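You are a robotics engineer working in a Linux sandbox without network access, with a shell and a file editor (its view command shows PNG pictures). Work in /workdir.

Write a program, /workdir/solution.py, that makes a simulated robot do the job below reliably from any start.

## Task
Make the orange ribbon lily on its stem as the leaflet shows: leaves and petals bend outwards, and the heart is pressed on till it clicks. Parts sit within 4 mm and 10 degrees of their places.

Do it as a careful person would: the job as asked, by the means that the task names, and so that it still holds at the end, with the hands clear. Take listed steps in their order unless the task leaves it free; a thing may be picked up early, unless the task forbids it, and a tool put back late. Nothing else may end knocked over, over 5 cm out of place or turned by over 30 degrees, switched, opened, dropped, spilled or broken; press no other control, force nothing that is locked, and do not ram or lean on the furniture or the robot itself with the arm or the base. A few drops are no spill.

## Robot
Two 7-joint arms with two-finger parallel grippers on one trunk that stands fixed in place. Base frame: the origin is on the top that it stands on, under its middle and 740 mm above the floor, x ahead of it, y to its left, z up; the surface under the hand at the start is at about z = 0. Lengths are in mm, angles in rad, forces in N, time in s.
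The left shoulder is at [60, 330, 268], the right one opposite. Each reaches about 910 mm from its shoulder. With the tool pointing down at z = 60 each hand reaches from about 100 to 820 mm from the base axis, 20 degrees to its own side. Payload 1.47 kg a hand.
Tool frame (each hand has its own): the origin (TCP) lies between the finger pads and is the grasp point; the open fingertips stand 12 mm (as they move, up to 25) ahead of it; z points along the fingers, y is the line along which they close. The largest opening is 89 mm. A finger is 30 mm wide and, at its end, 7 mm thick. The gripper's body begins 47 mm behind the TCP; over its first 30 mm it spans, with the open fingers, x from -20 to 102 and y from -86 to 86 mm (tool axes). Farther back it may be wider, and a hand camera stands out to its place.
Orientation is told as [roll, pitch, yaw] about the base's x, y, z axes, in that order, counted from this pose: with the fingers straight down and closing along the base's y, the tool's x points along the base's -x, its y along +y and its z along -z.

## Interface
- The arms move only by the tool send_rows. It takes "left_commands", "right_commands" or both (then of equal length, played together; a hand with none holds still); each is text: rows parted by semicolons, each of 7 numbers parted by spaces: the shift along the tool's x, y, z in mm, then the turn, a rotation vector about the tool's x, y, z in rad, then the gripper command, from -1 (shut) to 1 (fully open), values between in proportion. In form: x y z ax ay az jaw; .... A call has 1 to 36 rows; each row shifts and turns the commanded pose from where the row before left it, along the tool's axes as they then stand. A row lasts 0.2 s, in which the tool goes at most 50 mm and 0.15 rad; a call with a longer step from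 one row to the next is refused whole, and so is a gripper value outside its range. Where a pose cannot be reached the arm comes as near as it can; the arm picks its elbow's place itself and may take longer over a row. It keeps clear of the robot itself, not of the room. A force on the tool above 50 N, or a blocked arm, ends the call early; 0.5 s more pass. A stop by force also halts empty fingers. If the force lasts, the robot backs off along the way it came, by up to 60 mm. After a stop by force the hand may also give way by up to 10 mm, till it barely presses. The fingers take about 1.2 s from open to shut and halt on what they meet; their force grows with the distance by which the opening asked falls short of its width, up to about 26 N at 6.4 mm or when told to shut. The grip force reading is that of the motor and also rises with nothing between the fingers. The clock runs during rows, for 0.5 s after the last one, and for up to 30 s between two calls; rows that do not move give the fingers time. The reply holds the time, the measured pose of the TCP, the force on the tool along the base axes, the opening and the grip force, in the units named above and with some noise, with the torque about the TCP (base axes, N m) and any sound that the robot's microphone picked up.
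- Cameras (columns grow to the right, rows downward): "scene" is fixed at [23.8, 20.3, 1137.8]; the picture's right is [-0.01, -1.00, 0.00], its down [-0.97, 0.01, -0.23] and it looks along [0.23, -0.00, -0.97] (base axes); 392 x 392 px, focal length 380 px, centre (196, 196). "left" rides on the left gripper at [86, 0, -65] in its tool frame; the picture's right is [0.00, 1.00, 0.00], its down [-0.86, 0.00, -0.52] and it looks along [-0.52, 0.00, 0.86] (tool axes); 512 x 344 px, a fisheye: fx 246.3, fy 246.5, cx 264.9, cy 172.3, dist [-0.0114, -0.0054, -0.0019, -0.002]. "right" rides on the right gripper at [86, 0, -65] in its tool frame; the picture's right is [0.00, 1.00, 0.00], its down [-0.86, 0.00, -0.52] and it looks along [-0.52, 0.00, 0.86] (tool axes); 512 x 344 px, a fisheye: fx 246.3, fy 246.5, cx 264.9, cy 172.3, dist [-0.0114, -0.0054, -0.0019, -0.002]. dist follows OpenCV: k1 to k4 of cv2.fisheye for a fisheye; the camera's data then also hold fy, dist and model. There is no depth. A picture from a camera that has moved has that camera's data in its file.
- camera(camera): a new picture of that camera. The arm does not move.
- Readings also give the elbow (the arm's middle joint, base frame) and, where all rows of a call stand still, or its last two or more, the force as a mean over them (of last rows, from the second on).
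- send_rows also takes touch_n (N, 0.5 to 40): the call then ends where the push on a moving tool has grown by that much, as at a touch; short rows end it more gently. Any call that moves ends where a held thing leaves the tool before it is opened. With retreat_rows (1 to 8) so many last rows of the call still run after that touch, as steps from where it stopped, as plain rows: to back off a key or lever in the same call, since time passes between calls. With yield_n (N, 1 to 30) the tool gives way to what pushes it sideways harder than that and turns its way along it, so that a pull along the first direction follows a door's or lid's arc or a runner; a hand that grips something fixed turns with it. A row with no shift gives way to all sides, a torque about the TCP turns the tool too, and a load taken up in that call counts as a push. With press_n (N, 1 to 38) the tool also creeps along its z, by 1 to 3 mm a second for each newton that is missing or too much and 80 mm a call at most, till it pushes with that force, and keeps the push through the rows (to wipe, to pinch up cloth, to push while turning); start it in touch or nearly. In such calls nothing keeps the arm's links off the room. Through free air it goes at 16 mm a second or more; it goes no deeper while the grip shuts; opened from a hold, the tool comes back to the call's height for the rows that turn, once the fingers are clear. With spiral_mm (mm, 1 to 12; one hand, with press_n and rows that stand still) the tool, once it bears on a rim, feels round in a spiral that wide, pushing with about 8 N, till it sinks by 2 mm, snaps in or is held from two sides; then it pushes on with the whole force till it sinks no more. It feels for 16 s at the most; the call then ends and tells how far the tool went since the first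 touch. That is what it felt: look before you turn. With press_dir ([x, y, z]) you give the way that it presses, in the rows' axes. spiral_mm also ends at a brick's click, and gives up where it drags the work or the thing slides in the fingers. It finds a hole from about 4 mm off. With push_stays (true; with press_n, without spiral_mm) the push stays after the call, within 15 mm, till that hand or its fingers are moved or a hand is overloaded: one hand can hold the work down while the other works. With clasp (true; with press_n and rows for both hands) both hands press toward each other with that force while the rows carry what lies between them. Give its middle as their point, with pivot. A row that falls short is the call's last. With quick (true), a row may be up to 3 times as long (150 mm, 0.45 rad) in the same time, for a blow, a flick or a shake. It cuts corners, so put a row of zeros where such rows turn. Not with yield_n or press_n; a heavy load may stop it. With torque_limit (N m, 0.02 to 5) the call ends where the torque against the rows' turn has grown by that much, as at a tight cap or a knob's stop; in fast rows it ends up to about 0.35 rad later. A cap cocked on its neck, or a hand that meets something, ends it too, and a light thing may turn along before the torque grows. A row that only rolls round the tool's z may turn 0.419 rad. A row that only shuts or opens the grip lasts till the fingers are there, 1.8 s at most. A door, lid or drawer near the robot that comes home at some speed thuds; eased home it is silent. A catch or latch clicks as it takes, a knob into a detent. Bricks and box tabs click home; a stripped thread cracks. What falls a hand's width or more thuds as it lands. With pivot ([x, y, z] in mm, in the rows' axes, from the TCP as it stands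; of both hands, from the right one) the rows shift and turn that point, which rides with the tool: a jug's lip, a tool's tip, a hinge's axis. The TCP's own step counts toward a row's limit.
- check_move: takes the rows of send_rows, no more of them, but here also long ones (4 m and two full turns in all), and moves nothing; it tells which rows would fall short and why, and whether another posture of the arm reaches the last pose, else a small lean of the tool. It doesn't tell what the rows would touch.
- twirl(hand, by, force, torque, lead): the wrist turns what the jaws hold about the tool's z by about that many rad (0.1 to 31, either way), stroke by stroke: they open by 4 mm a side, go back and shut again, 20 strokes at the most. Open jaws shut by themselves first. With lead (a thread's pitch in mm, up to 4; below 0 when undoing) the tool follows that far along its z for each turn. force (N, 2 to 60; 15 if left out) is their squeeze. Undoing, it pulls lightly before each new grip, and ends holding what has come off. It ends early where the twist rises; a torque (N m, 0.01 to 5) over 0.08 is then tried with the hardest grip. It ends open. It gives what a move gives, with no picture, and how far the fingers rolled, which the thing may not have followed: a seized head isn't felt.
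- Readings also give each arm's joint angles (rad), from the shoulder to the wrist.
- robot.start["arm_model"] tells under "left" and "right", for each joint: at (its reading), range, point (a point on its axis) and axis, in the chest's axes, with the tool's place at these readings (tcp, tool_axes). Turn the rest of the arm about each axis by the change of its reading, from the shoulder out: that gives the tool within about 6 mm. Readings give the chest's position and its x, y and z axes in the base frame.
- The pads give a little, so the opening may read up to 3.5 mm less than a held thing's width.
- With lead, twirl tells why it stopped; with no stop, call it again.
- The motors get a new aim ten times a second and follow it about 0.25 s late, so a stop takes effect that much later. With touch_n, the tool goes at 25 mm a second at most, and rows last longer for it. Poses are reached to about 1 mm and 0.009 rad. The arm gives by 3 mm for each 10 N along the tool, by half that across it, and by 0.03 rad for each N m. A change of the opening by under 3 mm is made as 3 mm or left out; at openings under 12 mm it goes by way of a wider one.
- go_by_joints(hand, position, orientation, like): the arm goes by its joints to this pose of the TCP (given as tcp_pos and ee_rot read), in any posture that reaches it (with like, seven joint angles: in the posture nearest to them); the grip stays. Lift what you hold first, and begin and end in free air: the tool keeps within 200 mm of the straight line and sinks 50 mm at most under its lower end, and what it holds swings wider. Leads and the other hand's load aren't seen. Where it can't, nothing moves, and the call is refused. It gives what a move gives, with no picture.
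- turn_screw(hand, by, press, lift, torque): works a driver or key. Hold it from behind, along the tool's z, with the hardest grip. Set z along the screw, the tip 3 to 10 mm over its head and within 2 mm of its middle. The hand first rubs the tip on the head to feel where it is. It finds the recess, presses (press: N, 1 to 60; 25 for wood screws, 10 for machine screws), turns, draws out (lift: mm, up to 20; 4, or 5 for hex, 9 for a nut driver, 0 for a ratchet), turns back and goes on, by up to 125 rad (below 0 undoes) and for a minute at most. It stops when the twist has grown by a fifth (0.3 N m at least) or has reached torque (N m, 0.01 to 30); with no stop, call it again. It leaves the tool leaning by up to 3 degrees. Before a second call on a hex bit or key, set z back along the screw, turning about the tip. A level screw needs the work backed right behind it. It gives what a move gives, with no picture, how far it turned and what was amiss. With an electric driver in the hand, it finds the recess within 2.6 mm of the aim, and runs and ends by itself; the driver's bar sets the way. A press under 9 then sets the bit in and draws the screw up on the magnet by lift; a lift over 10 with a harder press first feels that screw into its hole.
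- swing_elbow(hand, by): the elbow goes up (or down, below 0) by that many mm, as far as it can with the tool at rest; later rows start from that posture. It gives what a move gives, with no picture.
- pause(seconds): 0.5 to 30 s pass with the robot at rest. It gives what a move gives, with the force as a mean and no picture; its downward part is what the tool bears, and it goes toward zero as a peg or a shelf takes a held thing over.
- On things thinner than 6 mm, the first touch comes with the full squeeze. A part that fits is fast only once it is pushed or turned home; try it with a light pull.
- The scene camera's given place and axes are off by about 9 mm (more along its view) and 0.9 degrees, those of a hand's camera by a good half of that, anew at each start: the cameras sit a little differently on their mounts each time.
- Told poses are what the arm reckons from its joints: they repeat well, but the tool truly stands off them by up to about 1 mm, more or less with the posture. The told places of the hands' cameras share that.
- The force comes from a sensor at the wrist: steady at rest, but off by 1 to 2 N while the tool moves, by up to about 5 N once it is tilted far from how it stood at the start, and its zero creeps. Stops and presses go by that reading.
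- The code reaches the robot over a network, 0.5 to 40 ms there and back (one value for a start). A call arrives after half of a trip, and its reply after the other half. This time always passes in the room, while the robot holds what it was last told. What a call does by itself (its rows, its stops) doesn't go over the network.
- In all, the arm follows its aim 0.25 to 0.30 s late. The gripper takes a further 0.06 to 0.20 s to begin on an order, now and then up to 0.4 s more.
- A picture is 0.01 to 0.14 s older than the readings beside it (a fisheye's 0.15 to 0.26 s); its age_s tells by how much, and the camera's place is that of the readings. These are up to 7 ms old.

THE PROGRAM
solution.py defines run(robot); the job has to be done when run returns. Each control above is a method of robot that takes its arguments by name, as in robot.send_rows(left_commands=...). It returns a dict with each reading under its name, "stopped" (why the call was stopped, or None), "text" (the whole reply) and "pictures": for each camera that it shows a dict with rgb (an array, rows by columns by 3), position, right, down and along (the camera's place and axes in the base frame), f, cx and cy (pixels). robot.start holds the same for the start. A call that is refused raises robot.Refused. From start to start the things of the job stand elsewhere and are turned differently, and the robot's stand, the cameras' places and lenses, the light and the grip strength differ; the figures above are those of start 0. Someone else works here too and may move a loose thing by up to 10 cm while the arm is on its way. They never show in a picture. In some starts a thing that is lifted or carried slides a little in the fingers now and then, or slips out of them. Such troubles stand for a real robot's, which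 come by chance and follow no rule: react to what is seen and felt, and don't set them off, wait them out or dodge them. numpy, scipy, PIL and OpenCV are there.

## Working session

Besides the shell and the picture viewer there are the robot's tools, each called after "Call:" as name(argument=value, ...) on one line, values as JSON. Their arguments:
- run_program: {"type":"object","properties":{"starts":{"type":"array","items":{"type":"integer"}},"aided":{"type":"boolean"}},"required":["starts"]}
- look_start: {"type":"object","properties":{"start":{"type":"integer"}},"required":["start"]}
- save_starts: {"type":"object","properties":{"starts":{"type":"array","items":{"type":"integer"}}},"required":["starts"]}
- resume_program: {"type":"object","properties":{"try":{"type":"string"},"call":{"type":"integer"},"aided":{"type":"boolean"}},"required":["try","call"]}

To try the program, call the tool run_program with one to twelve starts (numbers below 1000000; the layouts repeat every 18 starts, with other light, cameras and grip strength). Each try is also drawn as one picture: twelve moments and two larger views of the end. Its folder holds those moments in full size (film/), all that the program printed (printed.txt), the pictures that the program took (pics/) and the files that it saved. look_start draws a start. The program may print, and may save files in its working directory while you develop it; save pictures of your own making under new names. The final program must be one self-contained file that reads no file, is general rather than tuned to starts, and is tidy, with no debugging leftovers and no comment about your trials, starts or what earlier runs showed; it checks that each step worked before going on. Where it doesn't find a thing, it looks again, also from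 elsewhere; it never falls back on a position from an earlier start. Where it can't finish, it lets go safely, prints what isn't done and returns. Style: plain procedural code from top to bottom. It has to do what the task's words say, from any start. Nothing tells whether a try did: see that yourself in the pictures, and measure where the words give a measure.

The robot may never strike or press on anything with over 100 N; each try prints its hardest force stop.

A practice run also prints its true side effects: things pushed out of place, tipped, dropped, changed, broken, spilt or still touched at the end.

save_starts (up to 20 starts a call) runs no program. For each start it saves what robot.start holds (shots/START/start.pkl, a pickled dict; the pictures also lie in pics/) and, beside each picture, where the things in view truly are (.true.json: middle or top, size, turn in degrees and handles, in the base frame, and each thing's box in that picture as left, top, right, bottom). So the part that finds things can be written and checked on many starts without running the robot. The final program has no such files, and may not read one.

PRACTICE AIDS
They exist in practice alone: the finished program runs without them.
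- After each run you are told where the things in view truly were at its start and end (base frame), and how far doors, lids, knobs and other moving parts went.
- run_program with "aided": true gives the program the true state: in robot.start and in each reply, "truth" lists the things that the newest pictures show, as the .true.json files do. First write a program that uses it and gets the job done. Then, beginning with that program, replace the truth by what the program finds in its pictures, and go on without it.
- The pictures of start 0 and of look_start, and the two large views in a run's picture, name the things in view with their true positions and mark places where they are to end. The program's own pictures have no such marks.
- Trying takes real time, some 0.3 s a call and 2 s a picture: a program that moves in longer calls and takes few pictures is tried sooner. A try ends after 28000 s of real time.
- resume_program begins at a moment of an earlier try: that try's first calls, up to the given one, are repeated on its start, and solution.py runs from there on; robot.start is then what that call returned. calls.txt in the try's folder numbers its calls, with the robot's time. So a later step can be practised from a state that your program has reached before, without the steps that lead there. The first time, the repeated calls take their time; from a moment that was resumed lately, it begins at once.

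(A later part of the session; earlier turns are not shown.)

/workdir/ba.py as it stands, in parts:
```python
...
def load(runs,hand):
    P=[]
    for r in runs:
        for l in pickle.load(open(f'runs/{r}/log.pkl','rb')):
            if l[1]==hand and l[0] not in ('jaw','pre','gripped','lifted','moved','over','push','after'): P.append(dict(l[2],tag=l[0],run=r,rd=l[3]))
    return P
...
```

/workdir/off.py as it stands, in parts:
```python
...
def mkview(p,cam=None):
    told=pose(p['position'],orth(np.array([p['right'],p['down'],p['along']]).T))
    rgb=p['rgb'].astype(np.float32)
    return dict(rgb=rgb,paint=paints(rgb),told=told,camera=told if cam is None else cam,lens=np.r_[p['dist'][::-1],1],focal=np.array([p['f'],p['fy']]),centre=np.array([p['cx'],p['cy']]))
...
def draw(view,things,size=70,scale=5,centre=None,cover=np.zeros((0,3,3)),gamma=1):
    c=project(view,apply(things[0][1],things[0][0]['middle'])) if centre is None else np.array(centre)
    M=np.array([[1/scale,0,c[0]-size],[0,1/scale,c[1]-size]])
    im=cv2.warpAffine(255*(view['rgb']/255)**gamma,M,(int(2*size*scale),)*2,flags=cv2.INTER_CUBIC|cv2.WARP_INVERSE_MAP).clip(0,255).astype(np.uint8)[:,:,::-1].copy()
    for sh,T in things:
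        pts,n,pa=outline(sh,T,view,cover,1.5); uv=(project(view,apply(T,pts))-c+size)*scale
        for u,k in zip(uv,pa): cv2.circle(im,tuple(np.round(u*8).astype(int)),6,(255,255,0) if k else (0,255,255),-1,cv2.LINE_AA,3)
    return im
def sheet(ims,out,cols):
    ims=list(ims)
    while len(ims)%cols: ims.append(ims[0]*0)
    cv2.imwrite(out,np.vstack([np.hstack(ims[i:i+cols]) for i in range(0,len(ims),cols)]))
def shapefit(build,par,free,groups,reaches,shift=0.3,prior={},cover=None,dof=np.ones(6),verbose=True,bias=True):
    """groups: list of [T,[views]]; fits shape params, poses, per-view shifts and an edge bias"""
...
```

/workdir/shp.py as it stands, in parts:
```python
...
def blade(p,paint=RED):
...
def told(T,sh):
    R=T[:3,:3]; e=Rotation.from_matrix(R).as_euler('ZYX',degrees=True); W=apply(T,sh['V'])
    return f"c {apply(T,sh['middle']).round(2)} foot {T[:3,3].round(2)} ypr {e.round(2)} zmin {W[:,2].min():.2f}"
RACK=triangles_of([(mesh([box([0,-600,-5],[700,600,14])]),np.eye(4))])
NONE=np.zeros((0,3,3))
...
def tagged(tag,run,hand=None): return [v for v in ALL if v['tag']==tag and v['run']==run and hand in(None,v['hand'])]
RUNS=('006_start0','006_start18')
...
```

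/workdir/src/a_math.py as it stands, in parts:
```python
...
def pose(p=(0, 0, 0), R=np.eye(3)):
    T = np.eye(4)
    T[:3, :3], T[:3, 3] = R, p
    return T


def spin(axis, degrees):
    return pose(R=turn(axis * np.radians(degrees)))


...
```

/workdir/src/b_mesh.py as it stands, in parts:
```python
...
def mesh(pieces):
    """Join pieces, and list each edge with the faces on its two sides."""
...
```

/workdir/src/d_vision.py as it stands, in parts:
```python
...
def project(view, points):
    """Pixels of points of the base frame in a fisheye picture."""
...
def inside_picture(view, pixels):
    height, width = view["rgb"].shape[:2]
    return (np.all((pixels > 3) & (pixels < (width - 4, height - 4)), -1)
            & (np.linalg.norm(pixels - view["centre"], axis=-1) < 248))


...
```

```bash
cd /workdir && cat > t.py <<'E'
from shp import *
import glob
P,GG=pickle.load(open('par2.pkl','rb'))
PR=dict(a0=20,a1=20,a2=10,cup=.3,tx=.5,ty=.5,cup2=.1,m=.5,w6=.2,x0=.5)
sh=mesh(blade(P['wide'])); GG['wide']=[pose([260.74,308.14,2.46])@spin(Z,9.08)@spin(Y,3)]*2+[pose([391.18,512.,-.8])@spin(Z,-154.36)@spin(Y,44)]*2
for k,tag,tag2,paint in(('long','leaf','llong',GREEN),('short','leaf','lshort',GREEN),('upr','upr','lupr',RED),('wide','wide','lwide',RED)):
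    P[k].update(ty=3.0,tx=1.25,tz=11,cz=17.7,z0=18.3,a2=0,x0=0,cup=.25,cup2=0,m=1.8,cx=2.05,cy=3.7,ct=2.2)
    b=lambda p:blade(p,paint)
    G=[[GG[k][i],tagged(t,r)] for i,(t,r) in enumerate([(t,r) for t in(tag,tag2) for r in RUNS])]
    P[k]=shapefit(b,P[k],'L a0 a1 w0 w1 w2 w3 w4 w5 w6'.split(),G,[4,3,3,2,2,2,2,2,2],cover=lambda v:RACK if v['tag']==tag else NONE,prior=PR); sh=mesh(b(P[k]))
    print(k,told(G[0][0],sh),told(G[2][0],sh))
pickle.dump(P,open('par3.pkl','wb'))
ims=[]
for s,c in((14,[251,436,7]),(8,[222,195,14]),(16,[214,-228,20])):
    LOG=pickle.load(open(glob.glob(f'runs/00[89]_start{s}/log.pkl')[0],'rb'))[0]; c=np.array(c,float)
    V=[mkview(l[2]) for l in LOG]; V=sorted([v for v in V if inside_picture(v,project(v,c))],key=lambda v:np.linalg.norm(v['camera'][:3,3]-c))
    ims+=[draw(v,[],28,4.5,gamma=.6,centre=project(v,c)) for v in V[:6]]
sheet(ims,'v/a.png',6)
E
python t.py
```

```text
med 0.161 bias -0.258 L=87.418(0.19) a0=25.899(0.30) a1=69.302(0.28) w0=2.585(0.14) w1=7.924(0.06) w2=12.153(0.04) w3=13.194(0.03) w4=9.962(0.04) w5=4.560(0.06) w6=0.528(0.09)
long c [ 376.5  -169.74   41.93] foot [ 344.62 -169.82    5.11] ypr [ 0.11  2.13 -0.02] zmin 5.06 c [ 500.59 -247.04    3.92] foot [ 452.53 -239.09    4.  ] ypr [-55.11  26.43 -66.64] zmin 0.98
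med 0.142 bias -0.144 L=50.836(0.14) a0=39.323(0.36) a1=79.280(0.34) w0=3.245(0.13) w1=6.921(0.06) w2=9.940(0.04) w3=10.622(0.04) w4=8.044(0.04) w5=3.829(0.07) w6=0.676(0.10)
short c [ 366.23 -227.67   26.32] foot [ 344.63 -227.73    5.56] ypr [0.15 3.24 0.  ] zmin 5.49 c [ 300.38 -428.83    4.12] foot [ 308.43 -457.69    4.19] ypr [147.05  24.9   64.68] zmin 1.21
med 0.158 bias -0.091 L=54.829(0.14) a0=17.859(0.38) a1=32.030(0.29) w0=3.478(0.11) w1=7.574(0.05) w2=11.198(0.04) w3=12.074(0.03) w4=9.137(0.04) w5=4.261(0.07) w6=0.654(0.10)
upr c [ 271.63 -169.95   39.33] foot [ 259.51 -170.04    5.89] ypr [ 0.03  2.75 -0.14] zmin 5.82 c [355.61 -30.68   0.83] foot [328.56 -53.79   0.64] ypr [-19.16  53.59 -64.63] zmin -1.97
med 0.143 bias -0.216 L=65.157(0.09) a0=38.116(0.33) a1=77.443(0.32) w0=3.769(0.08) w1=9.038(0.04) w2=13.905(0.02) w3=15.143(0.02) w4=11.423(0.03) w5=5.266(0.05) w6=0.569(0.07)
wide c [287.75 312.48  27.47] foot [260.79 308.13   2.58] ypr [ 9.04  2.92 -0.14] zmin 2.51 c [ 3.5777e+02  4.9642e+02 -4.0000e-02] foot [391.12 512.31  -0.88] ypr [-154.37   43.96    0.21] zmin -1.76
```

View /workdir/v/a.png

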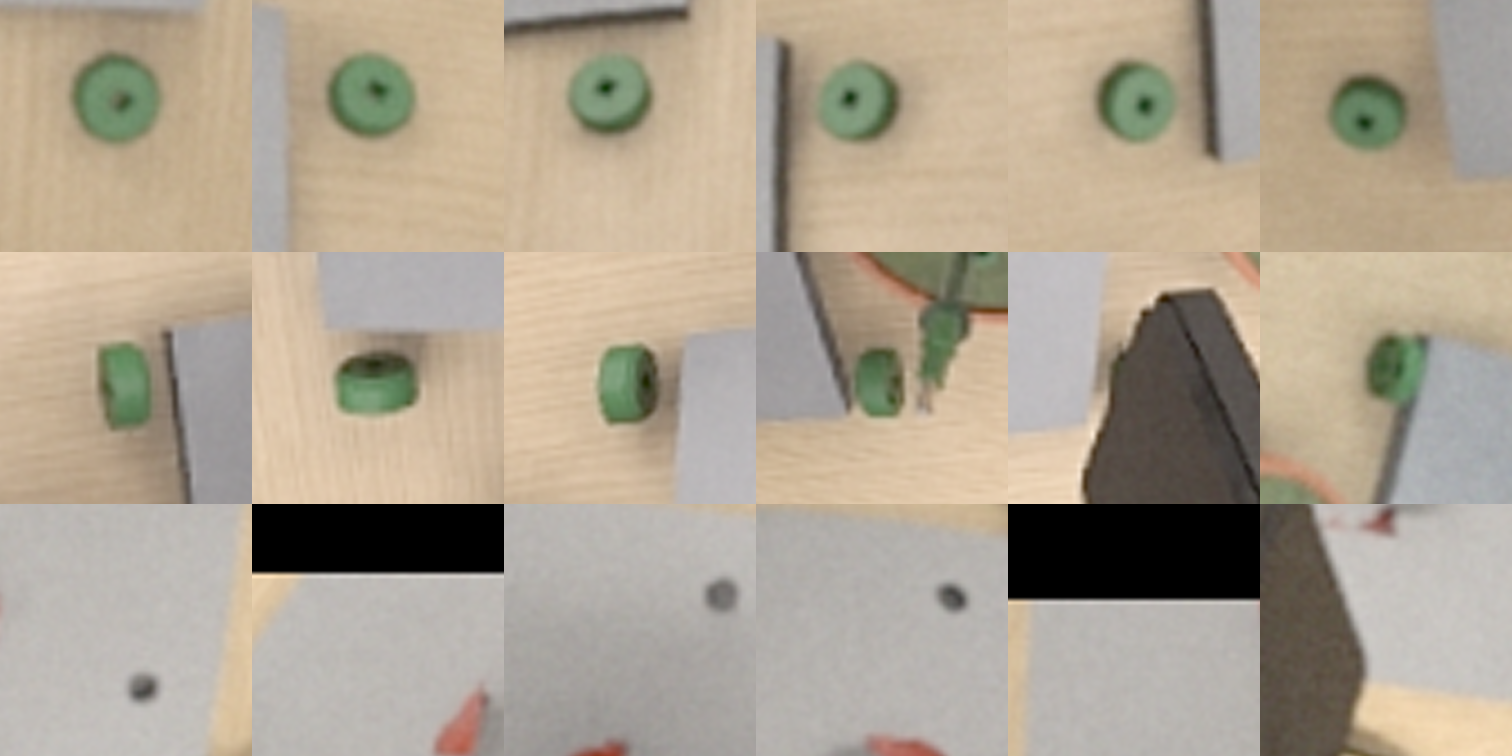

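```bash
cd /workdir; ls; ls src; wc -l src/* *.py | tail -40; cat src/a_math.py src/b_mesh.py src/d_vision.py
```

```text
ba.py
ba_006_start0_left.pkl
ba_006_start0_right.pkl
ba_006_start18_left.pkl
ba_006_start18_right.pkl
ba_left.pkl
ba_right.pkl
fing.pkl
fv_006_start0_left.pkl
fv_006_start0_right.pkl
fv_006_start18_left.pkl
fv_006_start18_right.pkl
geo.py
mont.py
o1
o2
off.py
par0.pkl
par1.pkl
par2.pkl
par3.pkl
par_pot.pkl
par_rest.pkl
par_wide.pkl
pics
runs
shots
shp.py
solution.py
src
start0
t.py
truth.py
v
x1.py
x2.py
x3.py
x4.py
x5.py
xl2.py
xlib.py
a_math.py
b_mesh.py
d_vision.py
e_arms.py
f_room.py
g_motion.py
   67 src/a_math.py
   67 src/b_mesh.py
  118 src/d_vision.py
   97 src/e_arms.py
   53 src/f_room.py
  170 src/g_motion.py
   60 ba.py
   16 geo.py
   12 mont.py
   63 off.py
   38 shp.py
  412 solution.py
   18 t.py
   12 truth.py
   24 x1.py
   44 x2.py
   18 x3.py
   21 x4.py
   25 x5.py
   68 xl2.py
   44 xlib.py
 1447 total
import cv2
import numpy as np
from scipy.spatial import cKDTree
from scipy.spatial.transform import Rotation

HANDS = ("left", "right")
X, Y, Z = np.eye(3)
DOWN = np.diag([-1.0, 1.0, -1.0])


# ---------------------------------------------------------------- poses (4 x 4 matrices, mm and rad)

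def unit(v):
    return v / (np.linalg.norm(v, axis=-1, keepdims=True) + 1e-12)


def turn(vector):
    return Rotation.from_rotvec(vector).as_matrix()


def turn_vector(R):
    return Rotation.from_matrix(R).as_rotvec()


def pose(p=(0, 0, 0), R=np.eye(3)):
    T = np.eye(4)
    T[:3, :3], T[:3, 3] = R, p
    return T


def spin(axis, degrees):
    return pose(R=turn(axis * np.radians(degrees)))


def inverse(T):
    return pose(-T[:3, :3].T @ T[:3, 3], T[:3, :3].T)


def apply(T, points):
    return np.asarray(points) @ T[:3, :3].T + T[:3, 3]


def shifted(T, by):
    return pose(T[:3, 3] + by, T[:3, :3])


def frame(p, z, x):
    """The pose at p whose z axis is z and whose x axis lies as near to x as it can."""
    z = unit(np.asarray(z, float))
    y = unit(np.cross(z, x))
    return pose(p, np.column_stack([np.cross(y, z), y, z]))


def gap(A, B):
    """Distance in mm and angle in degrees between two poses."""
    angle = np.linalg.norm(turn_vector(A[:3, :3].T @ B[:3, :3]))
    return np.linalg.norm(A[:3, 3] - B[:3, 3]), np.degrees(angle)


def angle_about(axis, a, b):
    """The turn about the axis that takes the direction a to the direction b."""
    flat = np.sum(a * b, -1) - np.sum(a * axis, -1) * np.sum(b * axis, -1)
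    return np.arctan2(np.sum(np.cross(a, b) * axis, -1), flat)


def times(R, v):
    return (R @ v[..., None])[..., 0]


# ---------------------------------------------------------------- meshes

PLAIN, RED, GREEN, BLACK, CLAY = range(5)


def loft(loops, paint, closed=True):
    """The skin over a row of loops of points; closed ones run counter-clockwise and are capped."""
    loops = np.array(loops, float)
    n, m = loops.shape[:2]
    index = np.arange(n * m).reshape(n, m)
    if closed:
        index = np.column_stack([index, index[:, 0]])
    a, b, c, d = (k.ravel() for k in (index[:-1, :-1], index[:-1, 1:], index[1:, 1:], index[1:, :-1]))
    faces = [np.column_stack([a, b, c]), np.column_stack([a, c, d])]
    if closed:
        fan = np.column_stack([np.zeros(m - 2, int), np.arange(1, m - 1), np.arange(2, m)])
        faces += [fan[:, ::-1], fan + (n - 1) * m]
    faces = np.vstack(faces)
    return loops.reshape(-1, 3), faces, np.full(len(faces), paint)


def oblong(x, y, half_x, half_y, z):
    return [[x + i * half_x, y + j * half_y, z] for i, j in ((1, -1), (1, 1), (-1, 1), (-1, -1))]


def box(low, high, paint=PLAIN):
    (x, y, _), (half_x, half_y, _) = np.add(low, high) / 2, np.subtract(high, low) / 2
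    return loft([oblong(x, y, half_x, half_y, z) for z in (low[2], high[2])], paint)


def polygon(radius, z, corners, phase=0.0):
    angle = 2 * np.pi * (np.arange(corners) + phase) / corners
    return np.column_stack([radius * np.cos(angle), radius * np.sin(angle), np.full(corners, z)])


def lathe(profile, paint, corners=24, phase=0.0):
    return loft([polygon(radius, z, corners, phase) for radius, z in profile], paint)


def mark(loop, paint=PLAIN):
    """A flat patch, such as the mouth of a hole."""
    m = len(loop)
    faces = np.column_stack([np.zeros(m - 2, int), np.arange(1, m - 1), np.arange(2, m)])
    return np.array(loop, float), faces, np.full(m - 2, paint)


def placed(T, piece):
    return apply(T, piece[0]), piece[1], piece[2]


def mesh(pieces):
    """Join pieces, and list each edge with the faces on its two sides."""
    first = np.cumsum([0] + [len(piece[0]) for piece in pieces])
    V = np.vstack([piece[0] for piece in pieces])
    F = np.vstack([piece[1] + k for piece, k in zip(pieces, first)])
    paint = np.concatenate([piece[2] for piece in pieces])
    normal = unit(np.cross(V[F[:, 1]] - V[F[:, 0]], V[F[:, 2]] - V[F[:, 0]]))
    pairs = np.sort(F[:, [0, 1, 1, 2, 2, 0]].reshape(-1, 2), 1)
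    key = pairs[:, 0] * len(V) + pairs[:, 1]
    one = np.unique(key, return_index=True)[1]
    other = len(key) - 1 - np.unique(key[::-1], return_index=True)[1]
    sides = np.column_stack([one, other]) // 3
    crease = np.sum(normal[sides[:, 0]] * normal[sides[:, 1]], 1) < 0.62
    return dict(V=V, F=F, paint=paint, normal=normal, centroid=V[F].mean(1), edges=pairs[one], sides=sides,
                rim=one == other, crease=crease, middle=(V.min(0) + V.max(0)) / 2)


# ---------------------------------------------------------------- pictures, and fitting meshes to their edges

def project(view, points):
    """Pixels of points of the base frame in a fisheye picture."""
    P = (points - view["camera"][:3, 3]) @ view["camera"][:3, :3]
    r = np.hypot(P[..., 0], P[..., 1]) + 1e-9
    angle = np.arctan2(r, P[..., 2])
    scale = angle * np.polyval(view["lens"], np.minimum(angle, 1.4) ** 2) / r
    return P[..., :2] * scale[..., None] * view["focal"] + view["centre"]


def rays(view, pixels):
    """Directions in the base frame along which these pixels look."""
    xy = (np.asarray(pixels, float) - view["centre"]) / view["focal"]
    r = np.linalg.norm(xy, axis=-1) + 1e-9
    angle = r
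    for _ in range(5):
        angle = r / np.polyval(view["lens"], np.minimum(angle, 1.4) ** 2)
    P = np.concatenate([xy * (np.sin(angle) / r)[..., None], np.cos(angle)[..., None]], -1)
    return P @ view["camera"][:3, :3].T


def sample(image, pixels):
    pixels = pixels.astype(np.float32)
    return cv2.remap(image, pixels[..., 0], pixels[..., 1], cv2.INTER_LINEAR, borderMode=cv2.BORDER_REPLICATE)


def ramp(value, low, high):
    return np.clip((value - low) / (high - low), 0, 1)


def paints(rgb):
    """For each paint, how much every pixel looks like it."""
    r, g, b = cv2.GaussianBlur(rgb, (0, 0), 0.6).transpose(2, 0, 1)
    redness = (r - g) / (r + g + 12)
    red = ramp(redness, 0.24, 0.44) * ramp(r - g, 10, 22)
    green = ramp((g - np.maximum(r, b)) / (g + 12), 0.06, 0.2)
    black = ramp(np.maximum(r, g), 85, 55) * (1 - red) * (1 - green)
    return np.dstack([0 * r, red, green, black, ramp(redness, 0.1, 0.2)]).astype(np.float32)


def inside_picture(view, pixels):
    height, width = view["rgb"].shape[:2]
    return (np.all((pixels > 3) & (pixels < (width - 4, height - 4)), -1)
            & (np.linalg.norm(pixels - view["centre"], axis=-1) < 248))


def crossings(eye, points, triangles):
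    """For each line of sight through a point: does it cross a triangle at all, and does it before the point?"""
    if not len(triangles) or not len(points):
        return np.zeros(len(points), bool), np.zeros(len(points), bool)
    P, corners = points - eye, triangles - eye
    axis = unit(unit(P).mean(0))
    cone = np.arccos(np.clip((unit(P) @ axis).min(), -1, 1))
    ways = unit(corners)
    span = np.linalg.norm(ways - np.roll(ways, 1, 1), axis=2).max(1)
    corners = corners[np.arccos(np.clip(ways @ axis, -1, 1)).min(1) < cone + 1.2 * span]
    planes = np.cross(corners, np.roll(corners, -1, 1))
    planes /= np.sum(planes[:, 0] * corners[:, 2], 1)[:, None, None] + 1e-9
    u, v, w = (P @ planes[:, k].T for k in range(3))
    crossed = (u > 0) & (v > 0) & (w > 0)
    before = u + v + w > 1 + 0.8 / np.linalg.norm(P, axis=1)[:, None]
    return crossed.any(1), (crossed & before).any(1)


def triangles_of(things):
    return np.concatenate([np.zeros((0, 3, 3))] + [apply(T, shape["V"])[shape["F"]] for shape, T in things])


def outline(shape, T, view, cover, spacing):
    """Visible points on the edges of a mesh: in its frame, with their outward directions in the picture, and paints."""
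    eye = view["camera"][:3, 3]
    facing = np.sum(shape["normal"] * (apply(inverse(T), eye) - shape["centroid"]), 1) > 0
    a, b = facing[shape["sides"]].T
    chosen = shape["rim"] | (a != b) | (shape["crease"] & a & b)
    ends = shape["V"][shape["edges"][chosen]]
    face = np.where(a, *shape["sides"].T)[chosen]
    pixels = project(view, apply(T, ends))
    length = np.linalg.norm(pixels[:, 1] - pixels[:, 0], axis=1) + 1e-6
    total = np.cumsum(length)
    along = np.arange(spacing / 2, total[-1], spacing)
    k = np.searchsorted(total, along)
    way = ends[k, 1] - ends[k, 0]
    points = ends[k, 1] - way * ((total[k] - along) / length[k])[:, None]
    world = apply(T, points)
    out = unit(np.cross(way @ T[:3, :3].T, world - eye))
    out *= np.sign(np.sum(out * (world - apply(T, shape["centroid"][face[k]])), 1))[:, None]
    pixels = project(view, world)
    keep = inside_picture(view, pixels)
    backed, hidden = crossings(eye, world + 0.15 * out, triangles_of([(shape, T)]))
    keep &= ~hidden
    keep[keep] = ~crossings(eye, (world + 0.4 * out)[keep], cover)[1]
    tangent = unit(project(view, apply(T, points + 0.05 * unit(way))) - pixels)
    normal = tangent[:, ::-1] * (1, -1)
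    normal *= np.sign(np.sum(normal * (project(view, world + 0.1 * out) - pixels), 1))[:, None]
    paint = np.where(backed, PLAIN, shape["paint"][face[k]])
    return points[keep], normal[keep], paint[keep]


def find_edges(view, pixels, normal, paint, reach):
    """Along each normal the likeliest edge within reach: its offset in pixels, and how much to trust it."""
    steps = np.arange(-reach - 2, reach + 2.1, 0.5)
    line = pixels[:, None] + steps[:, None] * normal[:, None]
    side = normal[:, None, ::-1] * (0.7, -0.7)
    colour = (sample(view["rgb"], line + side) + sample(view["rgb"], line - side)) / 2
    slope = np.linalg.norm(colour[:, 4:] - colour[:, :-4] + colour[:, 3:-1] - colour[:, 1:-3], axis=2)
    rows = np.arange(len(pixels))
    painted = np.dstack([sample(view["paint"][..., :4], line), sample(view["paint"][..., 4], line)])[rows, :, paint]
    leaves = np.clip(painted[:, :-8] - painted[:, 8:], 0, 1)
    before, middle, after = slope[:, 1:-3], slope[:, 2:-2], slope[:, 3:-1]
    trust = np.where(paint[:, None] == PLAIN, 0.5, 0.15 + 0.85 * leaves) * middle / (middle + 40)
    trust *= (middle >= before) & (middle > after) & (middle > 12)
    k = np.argmax(trust * np.exp(-0.5 * (steps[4:-4] / (0.7 * reach)) ** 2), 1)
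    before, middle, after = before[rows, k], middle[rows, k], after[rows, k]
    fraction = np.clip(0.5 * (before - after) / (before - 2 * middle + after - 1e-6), -0.5, 0.5)
    return steps[4:-4][k] + 0.5 * fraction, trust[rows, k]
```

```bash
cd /workdir; cat src/e_arms.py src/f_room.py src/g_motion.py x5.py
```

```text
# ---------------------------------------------------------------- the arms' joints and bulk

ARMS = {}
TRUNK, ELBOW, WRIST, GRIPPER = 7, 8, 12, 16
HAND_BALLS = (((0, 0, -247), 60), ((0, 0, -190), 50), ((0, 0, -130), 50), ((0, 0, -75), 60), ((85, 0, -80), 40),
              ((0, 45, -35), 45), ((0, -45, -35), 45), ((0, 0, 10), 50))


def read_arms(start):
    chest = np.array(start["chest position"], float)
    for hand in HANDS:
        told = start["arm_model"][hand]
        ARMS[hand] = dict(at=np.array(told["at"]), range=np.array(told["range"]), axis=unit(np.array(told["axis"])),
                          point=np.array(told["point"]) + chest,
                          tool=frame(np.array(told["tcp"]) + chest, told["tool_axes"][2], told["tool_axes"][0]))


def link_motions(hand, joints):
    """For many postures, how each link has turned and shifted since the start."""
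    arm = ARMS[hand]
    R, p = np.eye(3)[None], np.zeros((1, 3))
    motions = []
    for axis, point, angle in zip(arm["axis"], arm["point"], (joints - arm["at"]).T):
        step = turn(angle[:, None] * axis)
        R, p = R @ step, p + times(R, point - step @ point)
        motions.append((R, p))
    return motions


def cone_turns(axis, a, b, cosine):
    """Both turns about the axis after which the scalar product of a and b has this value."""
    along_a, along_b = np.sum(a * axis, -1), np.sum(b * axis, -1)
    size = np.linalg.norm(np.cross(axis, a), axis=-1) * np.linalg.norm(np.cross(axis, b), axis=-1)
    with np.errstate(invalid="ignore"):
        spread = np.arccos((cosine - along_a * along_b) / (size + 1e-12))
    middle = angle_about(axis, a, b)
    return np.concatenate([middle + spread, middle - spread])


def postures(hand, T):
    """The joint angles that put the tool at T, in closed form for a fan of angles of the last joint."""
    arm = ARMS[hand]
    a, p = arm["axis"], arm["point"]
    G = T @ inverse(arm["tool"])
    t7 = np.linspace(*arm["range"][6], 90) - arm["at"][6]
    R6 = G[:3, :3] @ turn(-t7[:, None] * a[6])
    reach = apply(G, p[6]) + R6 @ (p[4] - p[6]) - p[1]
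    fore, upper = p[4] - p[3], p[1] - p[3]
    t4 = cone_turns(a[3], fore, upper, (fore @ fore + upper @ upper - np.sum(reach ** 2, 1)) / 2)
    keep = np.flatnonzero(np.isfinite(t4))
    t4, t7, R6, reach = t4[keep], t7[keep % 90], R6[keep % 90], unit(reach[keep % 90])
    if not len(keep):
        return np.zeros((0, 7))
    R4 = turn(t4[:, None] * a[3])
    bent = unit(R4 @ fore - upper)
    normal = unit(np.cross(bent, reach))
    R3 = turn(normal * angle_about(normal, bent, reach)[:, None])
    swing = cone_turns(reach, times(R3, R4 @ a[4]), R6 @ a[5], 0.0)
    keep = np.flatnonzero(np.isfinite(swing))
    if not len(keep):
        return np.zeros((0, 7))
    rows = keep % len(t4)
    R3 = turn(reach[rows] * swing[keep, None]) @ R3[rows]
    wrist = (R3 @ R4[rows]).transpose(0, 2, 1) @ R6[rows]
    t5 = angle_about(a[4], a[5], wrist @ a[5])
    t6 = -angle_about(a[5], a[4], a[4] @ wrist)
    t2 = np.nan_to_num(cone_turns(a[1], a[2], a[0], R3 @ a[2] @ a[0]))
    R3, R2 = np.concatenate([R3, R3]), turn(t2[:, None] * a[1])
    t1 = angle_about(a[0], R2 @ a[2], R3 @ a[2])
    t3 = -angle_about(a[2], a[0] @ R2, a[0] @ R3)
    joints = np.column_stack([t1, t2, t3, np.tile(np.column_stack([t4[rows], t5, t6, t7[rows]]), (2, 1))])
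    joints = (joints + arm["at"] + np.pi) % (2 * np.pi) - np.pi
    return joints[np.all((joints > arm["range"][:, 0]) & (joints < arm["range"][:, 1]), 1)]


def tool_poses(hand, joints):
    R, p = link_motions(hand, joints)[6]
    T = np.tile(np.eye(4), (len(joints), 1, 1))
    T[:, :3, :3], T[:, :3, 3] = R, p
    return T @ ARMS[hand]["tool"]


def arm_balls(hand, joints):
    """Centres and radii of balls that cover the arm from its foot to the fingertips, for many postures."""
    arm = ARMS[hand]
    shoulder, upper, elbow, wrist = arm["point"][1:5]
    forearm = arm["axis"][4] * np.sign(arm["axis"][4] @ (wrist - elbow))
    rise = arm["axis"][2] * np.sign(arm["axis"][2] @ (elbow - shoulder))
    balls = [(0, shoulder * (1, 1, share), 70) for share in (0.1, 0.4, 0.7)]
    balls += [(1, shoulder + rise * along, 75) for along in (0, 90, 180, 270)] + [(2, elbow, 90)]
    balls += [(3, wrist - forearm * back, radius) for back, radius in ((300, 70), (230, 60), (160, 55), (90, 60), (0, 70))]
    balls += [(6, apply(arm["tool"], p), radius) for p, radius in HAND_BALLS]
    motions = link_motions(hand, joints)
    centres = np.stack([motions[link][0] @ p + motions[link][1] for link, p, _ in balls], 1)
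    return centres, np.array([radius for *_, radius in balls], float)


# ---------------------------------------------------------------- room to move

SOLIDS = {}


def box_distance(points, low, high):
    """Distance from a box, negative inside it."""
    beyond = np.maximum(np.subtract(low, points), np.subtract(points, high))
    return np.linalg.norm(np.maximum(beyond, 0), axis=-1) + np.minimum(beyond.max(-1), 0)


def solid_distance(points, names=None):
    return np.min([box_distance(apply(inverse(T), points), low, high)
                   for name, (T, low, high) in SOLIDS.items() if names is None or name in names], 0)


def set_up_room(start):
    """What is there before anything has been seen: the top, the camera's stand, and a layer not yet looked into."""
    SOLIDS.clear()
    SOLIDS["table"] = pose(), (-2000, -2000, -100), (2000, 2000, 0)
    SOLIDS["stand"] = pose(), (-150, -60, 0), (75, 60, 110)
    SOLIDS["pole"] = pose(), (-150, -35, 0), (15, 35, 1200)
    SOLIDS["camera"] = pose(start["pictures"]["scene"]["position"]), (-90, -90, -40), (90, 90, 100)
    SOLIDS["unknown"] = pose(), (170, -2000, 0), (2000, 2000, 200)


def arm_room(hand, joints, last=None):
    """For many postures, the room left between the arm (up to a ball) and the solids, the other arm and itself."""
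    centres, radii = arm_balls(hand, joints)
    others, other_radii = arm_balls(other(hand), joints_now(other(hand))[None])
    moving, far = slice(TRUNK - 2, last), slice(WRIST, None)
    solid = solid_distance(centres[:, moving]) - radii[moving]
    mutual = np.linalg.norm(centres[:, moving, None] - others, axis=-1) - radii[moving, None] - other_radii
    own = np.linalg.norm(centres[:, far, None] - centres[:, None, :TRUNK], axis=-1) - radii[far, None] - radii[:TRUNK]
    return np.minimum(solid.min(1), mutual.min((1, 2))), own.min((1, 2))


def good_postures(hand, T):
    """The postures for a tool pose that keep the arm clear, with their costs, the best first."""
    joints = postures(hand, T)
    if len(joints):
        limits = ARMS[hand]["range"]
        slack = np.minimum(joints - limits[:, 0], limits[:, 1] - joints).min(1)
        room, own = arm_room(hand, joints, GRIPPER)
        height = arm_balls(hand, joints)[0][:, ELBOW - 1, 2]
        cost = (2 - height / 300 + 10 * np.maximum(0, 0.35 - slack) + np.maximum(0, 50 - own) / 15
                + np.maximum(0, 40 - room) / 10 + 0.2 * np.abs(joints[:, 2]) + 0.5 * np.maximum(0, abs(joints[:, 4]) - 1.5)
                + 0.3 * np.maximum(0, np.abs(joints[:, 0]) - 1.8) + 4 * np.maximum(0, 0.75 - joints[:, 3]))
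        order = [k for k in np.argsort(cost) if room[k] > 5 and own[k] > -10 and slack[k] > 0.05]
        return joints[order], cost[order]
    return joints, np.zeros(0)


# ---------------------------------------------------------------- moving the arms

STATE = {}
FULL_OPENING = 89.0


def other(hand):
    return HANDS[1 - HANDS.index(hand)]


def side(hand):
    return 1 - 2 * HANDS.index(hand)


def reading(hand, name):
    return np.array(STATE["reply"][f"{hand}_{name}"], float)


def joints_now(hand):
    return reading(hand, "joint angles")


def tcp_now(hand):
    return pose(reading(hand, "tcp_pos"), Rotation.from_euler("xyz", reading(hand, "ee_rot")).as_matrix() @ DOWN)


def tool_now(hand):
    """The frame between the finger pads, which the camera sees a little off the told TCP."""
    return tcp_now(hand) @ pose(STATE[hand]["offset"])


def aim(hand):
    """The commanded pose of the frame between the finger pads."""
    return STATE[hand]["aim"] @ pose(STATE[hand]["offset"])


def rows_through(hand, poses, step, angle=0.14):
    rows, here = [], STATE[hand]["aim"]
    for T in poses:
        T = T @ pose(-STATE[hand]["offset"])
        way, rotation = T[:3, 3] - here[:3, 3], turn_vector(here[:3, :3].T @ T[:3, :3])
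        count = int(max(1, np.ceil(np.linalg.norm(way) / step), np.ceil(np.linalg.norm(rotation) / angle)))
        for k in range(count):
            rows.append(np.r_[way @ here[:3, :3] @ turn(rotation * k / count), rotation] / count)
        here = T
    return rows, here


def commands(hand, rows):
    jaw = 2 * STATE[hand]["opening"] / FULL_OPENING - 1
    return {f"{hand}_commands": "; ".join(" ".join(f"{value:.6f}" for value in (*row, jaw)) for row in rows)}


def reachable(hand, *poses):
    rows, _ = rows_through(hand, poses, 150, 0.5)
    return "every row" in STATE["robot"].check_move(**commands(hand, rows))["text"]


def move(hand, *poses, step=40, still=2, **options):
    """Go through the poses on straight lines and come to rest; tell whether the last one was reached."""
    rows, end = rows_through(hand, poses, step)
    rows += [np.zeros(6)] * still
    for first in range(0, len(rows), 36):
        STATE["reply"] = STATE["robot"].send_rows(**commands(hand, rows[first:first + 36]), **options)
        if STATE["reply"]["stopped"]:
            break
    distance, angle = gap(tcp_now(hand), end)
    arrived = not STATE["reply"]["stopped"] and distance < 9 and angle < 4
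    STATE[hand]["aim"] = end if arrived else tcp_now(hand)
    return arrived


def set_opening(hand, opening):
    STATE[hand]["opening"] = float(np.clip(opening, 0, FULL_OPENING))
    move(hand, still=4)


def swing(hand, T, joints):
    """Go to a pose by the joints, in a given posture."""
    tcp = T @ pose(-STATE[hand]["offset"])
    try:
        STATE["reply"] = STATE["robot"].go_by_joints(
            hand=hand, position=tcp[:3, 3].tolist(), like=joints.tolist(),
            orientation=Rotation.from_matrix(tcp[:3, :3] @ DOWN).as_euler("xyz").tolist())
    except STATE["robot"].Refused:
        return False
    arrived = gap(tcp_now(hand), tcp)[0] < 5
    STATE[hand]["aim"] = tcp if arrived else tcp_now(hand)
    return arrived


def raised(hand, T, joints, height):
    """The pose straight above T at that height, or as high as the arm keeps its posture, and that posture."""
    for _ in range(8):
        above = shifted(T, Z * min(60, height - T[2, 3]))
        choices = postures(hand, above) if height > T[2, 3] + 1 else []
        if not len(choices):
            break
        nearest = choices[np.linalg.norm(choices - joints, axis=1).argmin()]
        if np.abs(nearest - joints).max() > 0.6 or arm_room(hand, nearest[None])[1][0] < -10:
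            break
        T, joints = above, nearest
    return T, joints


def clear_swing(hand, stations):
    """Is the way free, with the joints running straight from each of these postures to the next?"""
    for start, end in zip(stations, stations[1:]):
        way = np.linspace(start, end, int(np.abs(end - start).max() / 0.08) + 2)
        room, own = arm_room(hand, way)
        tool = tool_poses(hand, way)[:, :3, 3]
        astray = np.linalg.norm(tool - np.linspace(tool[0], tool[-1], len(tool)), axis=1).max()
        if room.min() < min(25, room[0] - 2, room[-1] - 2) or own.min() < min(15, own[0] - 2, own[-1] - 2):
            return False
        if astray > 170 or tool[:, 2].min() < min(tool[0, 2], tool[-1, 2]) - 35:
            return False
    return True


def swings_between(hand, start, end):
    """Lists of postures that lead clear from one posture to another: the straight way first, then detours."""
    if clear_swing(hand, [start, end]):
        yield []
    generator = np.random.default_rng(0)
    for attempt in range(60):
        shares = (0.5,) if attempt % 2 == 0 else (0.33, 0.67)
        stations = [start + (end - start) * share for share in shares]
        for station in stations:
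            station += generator.normal(0, 0.02 * min(attempt // 2, 20), 7)
        limits = ARMS[hand]["range"]
        stations = [np.clip(station, limits[:, 0] + 0.1, limits[:, 1] - 0.1) for station in stations]
        if clear_swing(hand, [start, *stations, end]):
            yield stations


def travel(hand, T, joints=None, onward=()):
    """Go to a pose in free air, over everything that stands; the onward poses must be in reach from there."""
    choices = good_postures(hand, T)[0] if joints is None else joints[None]
    if not len(choices):
        return False
    goal = choices[0]
    for height in (290, 380):
        top, _ = raised(hand, aim(hand), joints_now(hand), height)
        if top[2, 3] > aim(hand)[2, 3] + 1:
            move(hand, top, still=0)
        above, posture = raised(hand, T, goal, height)
        for _, stations in zip(range(3), swings_between(hand, joints_now(hand), posture)):
            start = joints_now(hand)
            way = [(tool_poses(hand, station[None])[0], station) for station in stations] + [(above, posture)]
            if all(swing(hand, *leg) for leg in way):
                return reachable(hand, T, *onward) and move(hand, T)
            if np.abs(joints_now(hand) - start).max() > 0.05:
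                break
    return False


def park(hand):
    resting = pose((230, 520 * side(hand), 400), turn(Z * 0.7 * side(hand)) @ DOWN)
    return gap(aim(hand), resting)[0] < 5 or travel(hand, resting)


def begin(robot):
    STATE.update(robot=robot, reply=robot.start)
    read_arms(robot.start)
    set_up_room(robot.start)
    for hand in HANDS:
        STATE[hand] = dict(aim=tcp_now(hand), opening=FULL_OPENING, offset=np.zeros(3), correction=pose(),
                           mount=frame((86, 0, -65), (-0.517, 0, 0.856), Y))

import pickle
LOG=[]
def snap(h,tag):
    p=STATE['robot'].camera(camera=h)['pictures'][h]; LOG.append((tag,h,p,{k:v for k,v in STATE['reply'].items() if k not in('pictures','truth','text')}))
SURVEY=((420,70,0,55),(400,60,170,70),(250,120,-10,85),(330,250,-90,60),(430,220,45,60),(400,330,0,75),(400,360,175,75),(330,430,90,70),(370,600,0,80),(330,600,-90,65),(290,620,170,75),(180,640,90,80))
def run(robot):
    begin(robot)
    park('right')
    for h in HANDS:
        for x,y,yaw,el in SURVEY:
            T=pose((x,y*side(h),290),turn(Z*np.radians(yaw*side(h)))@turn(Y*np.radians(el-59))@DOWN)
            if travel(h,T): snap(h,'survey')
            else: print('failed',h,x,y,yaw,el)
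        print('park',park(h),STATE['reply']['time_s'])
    if abs(robot.start['left_tcp_pos'][0]-366.7)<1.5 and abs(robot.start['left_tcp_pos'][1]-137.4)<1.5:
      for yaw in (0,90,135,-90):
        if not travel('right',pose((330,-100,330),turn(Z*np.radians(yaw))@DOWN)): print('no r',yaw); continue
        R=turn(Z*np.radians(-90))@turn(Y*np.radians(5-59))@DOWN
        for d,z in((260,390),(380,560)):
          M=STATE['left']['mount']; T=pose(np.array([330,-100,z])-d*R@M[:3,2]-R@M[:3,3],R)
          if not travel('left',T): print('no l'); continue
          for w in ((89,30,5) if d<300 else (5,)):
            set_opening('right',w); snap('left','grip')
    pickle.dump((LOG,robot.start['arm_model'],robot.start['chest position']),open('log.pkl','wb'))
```

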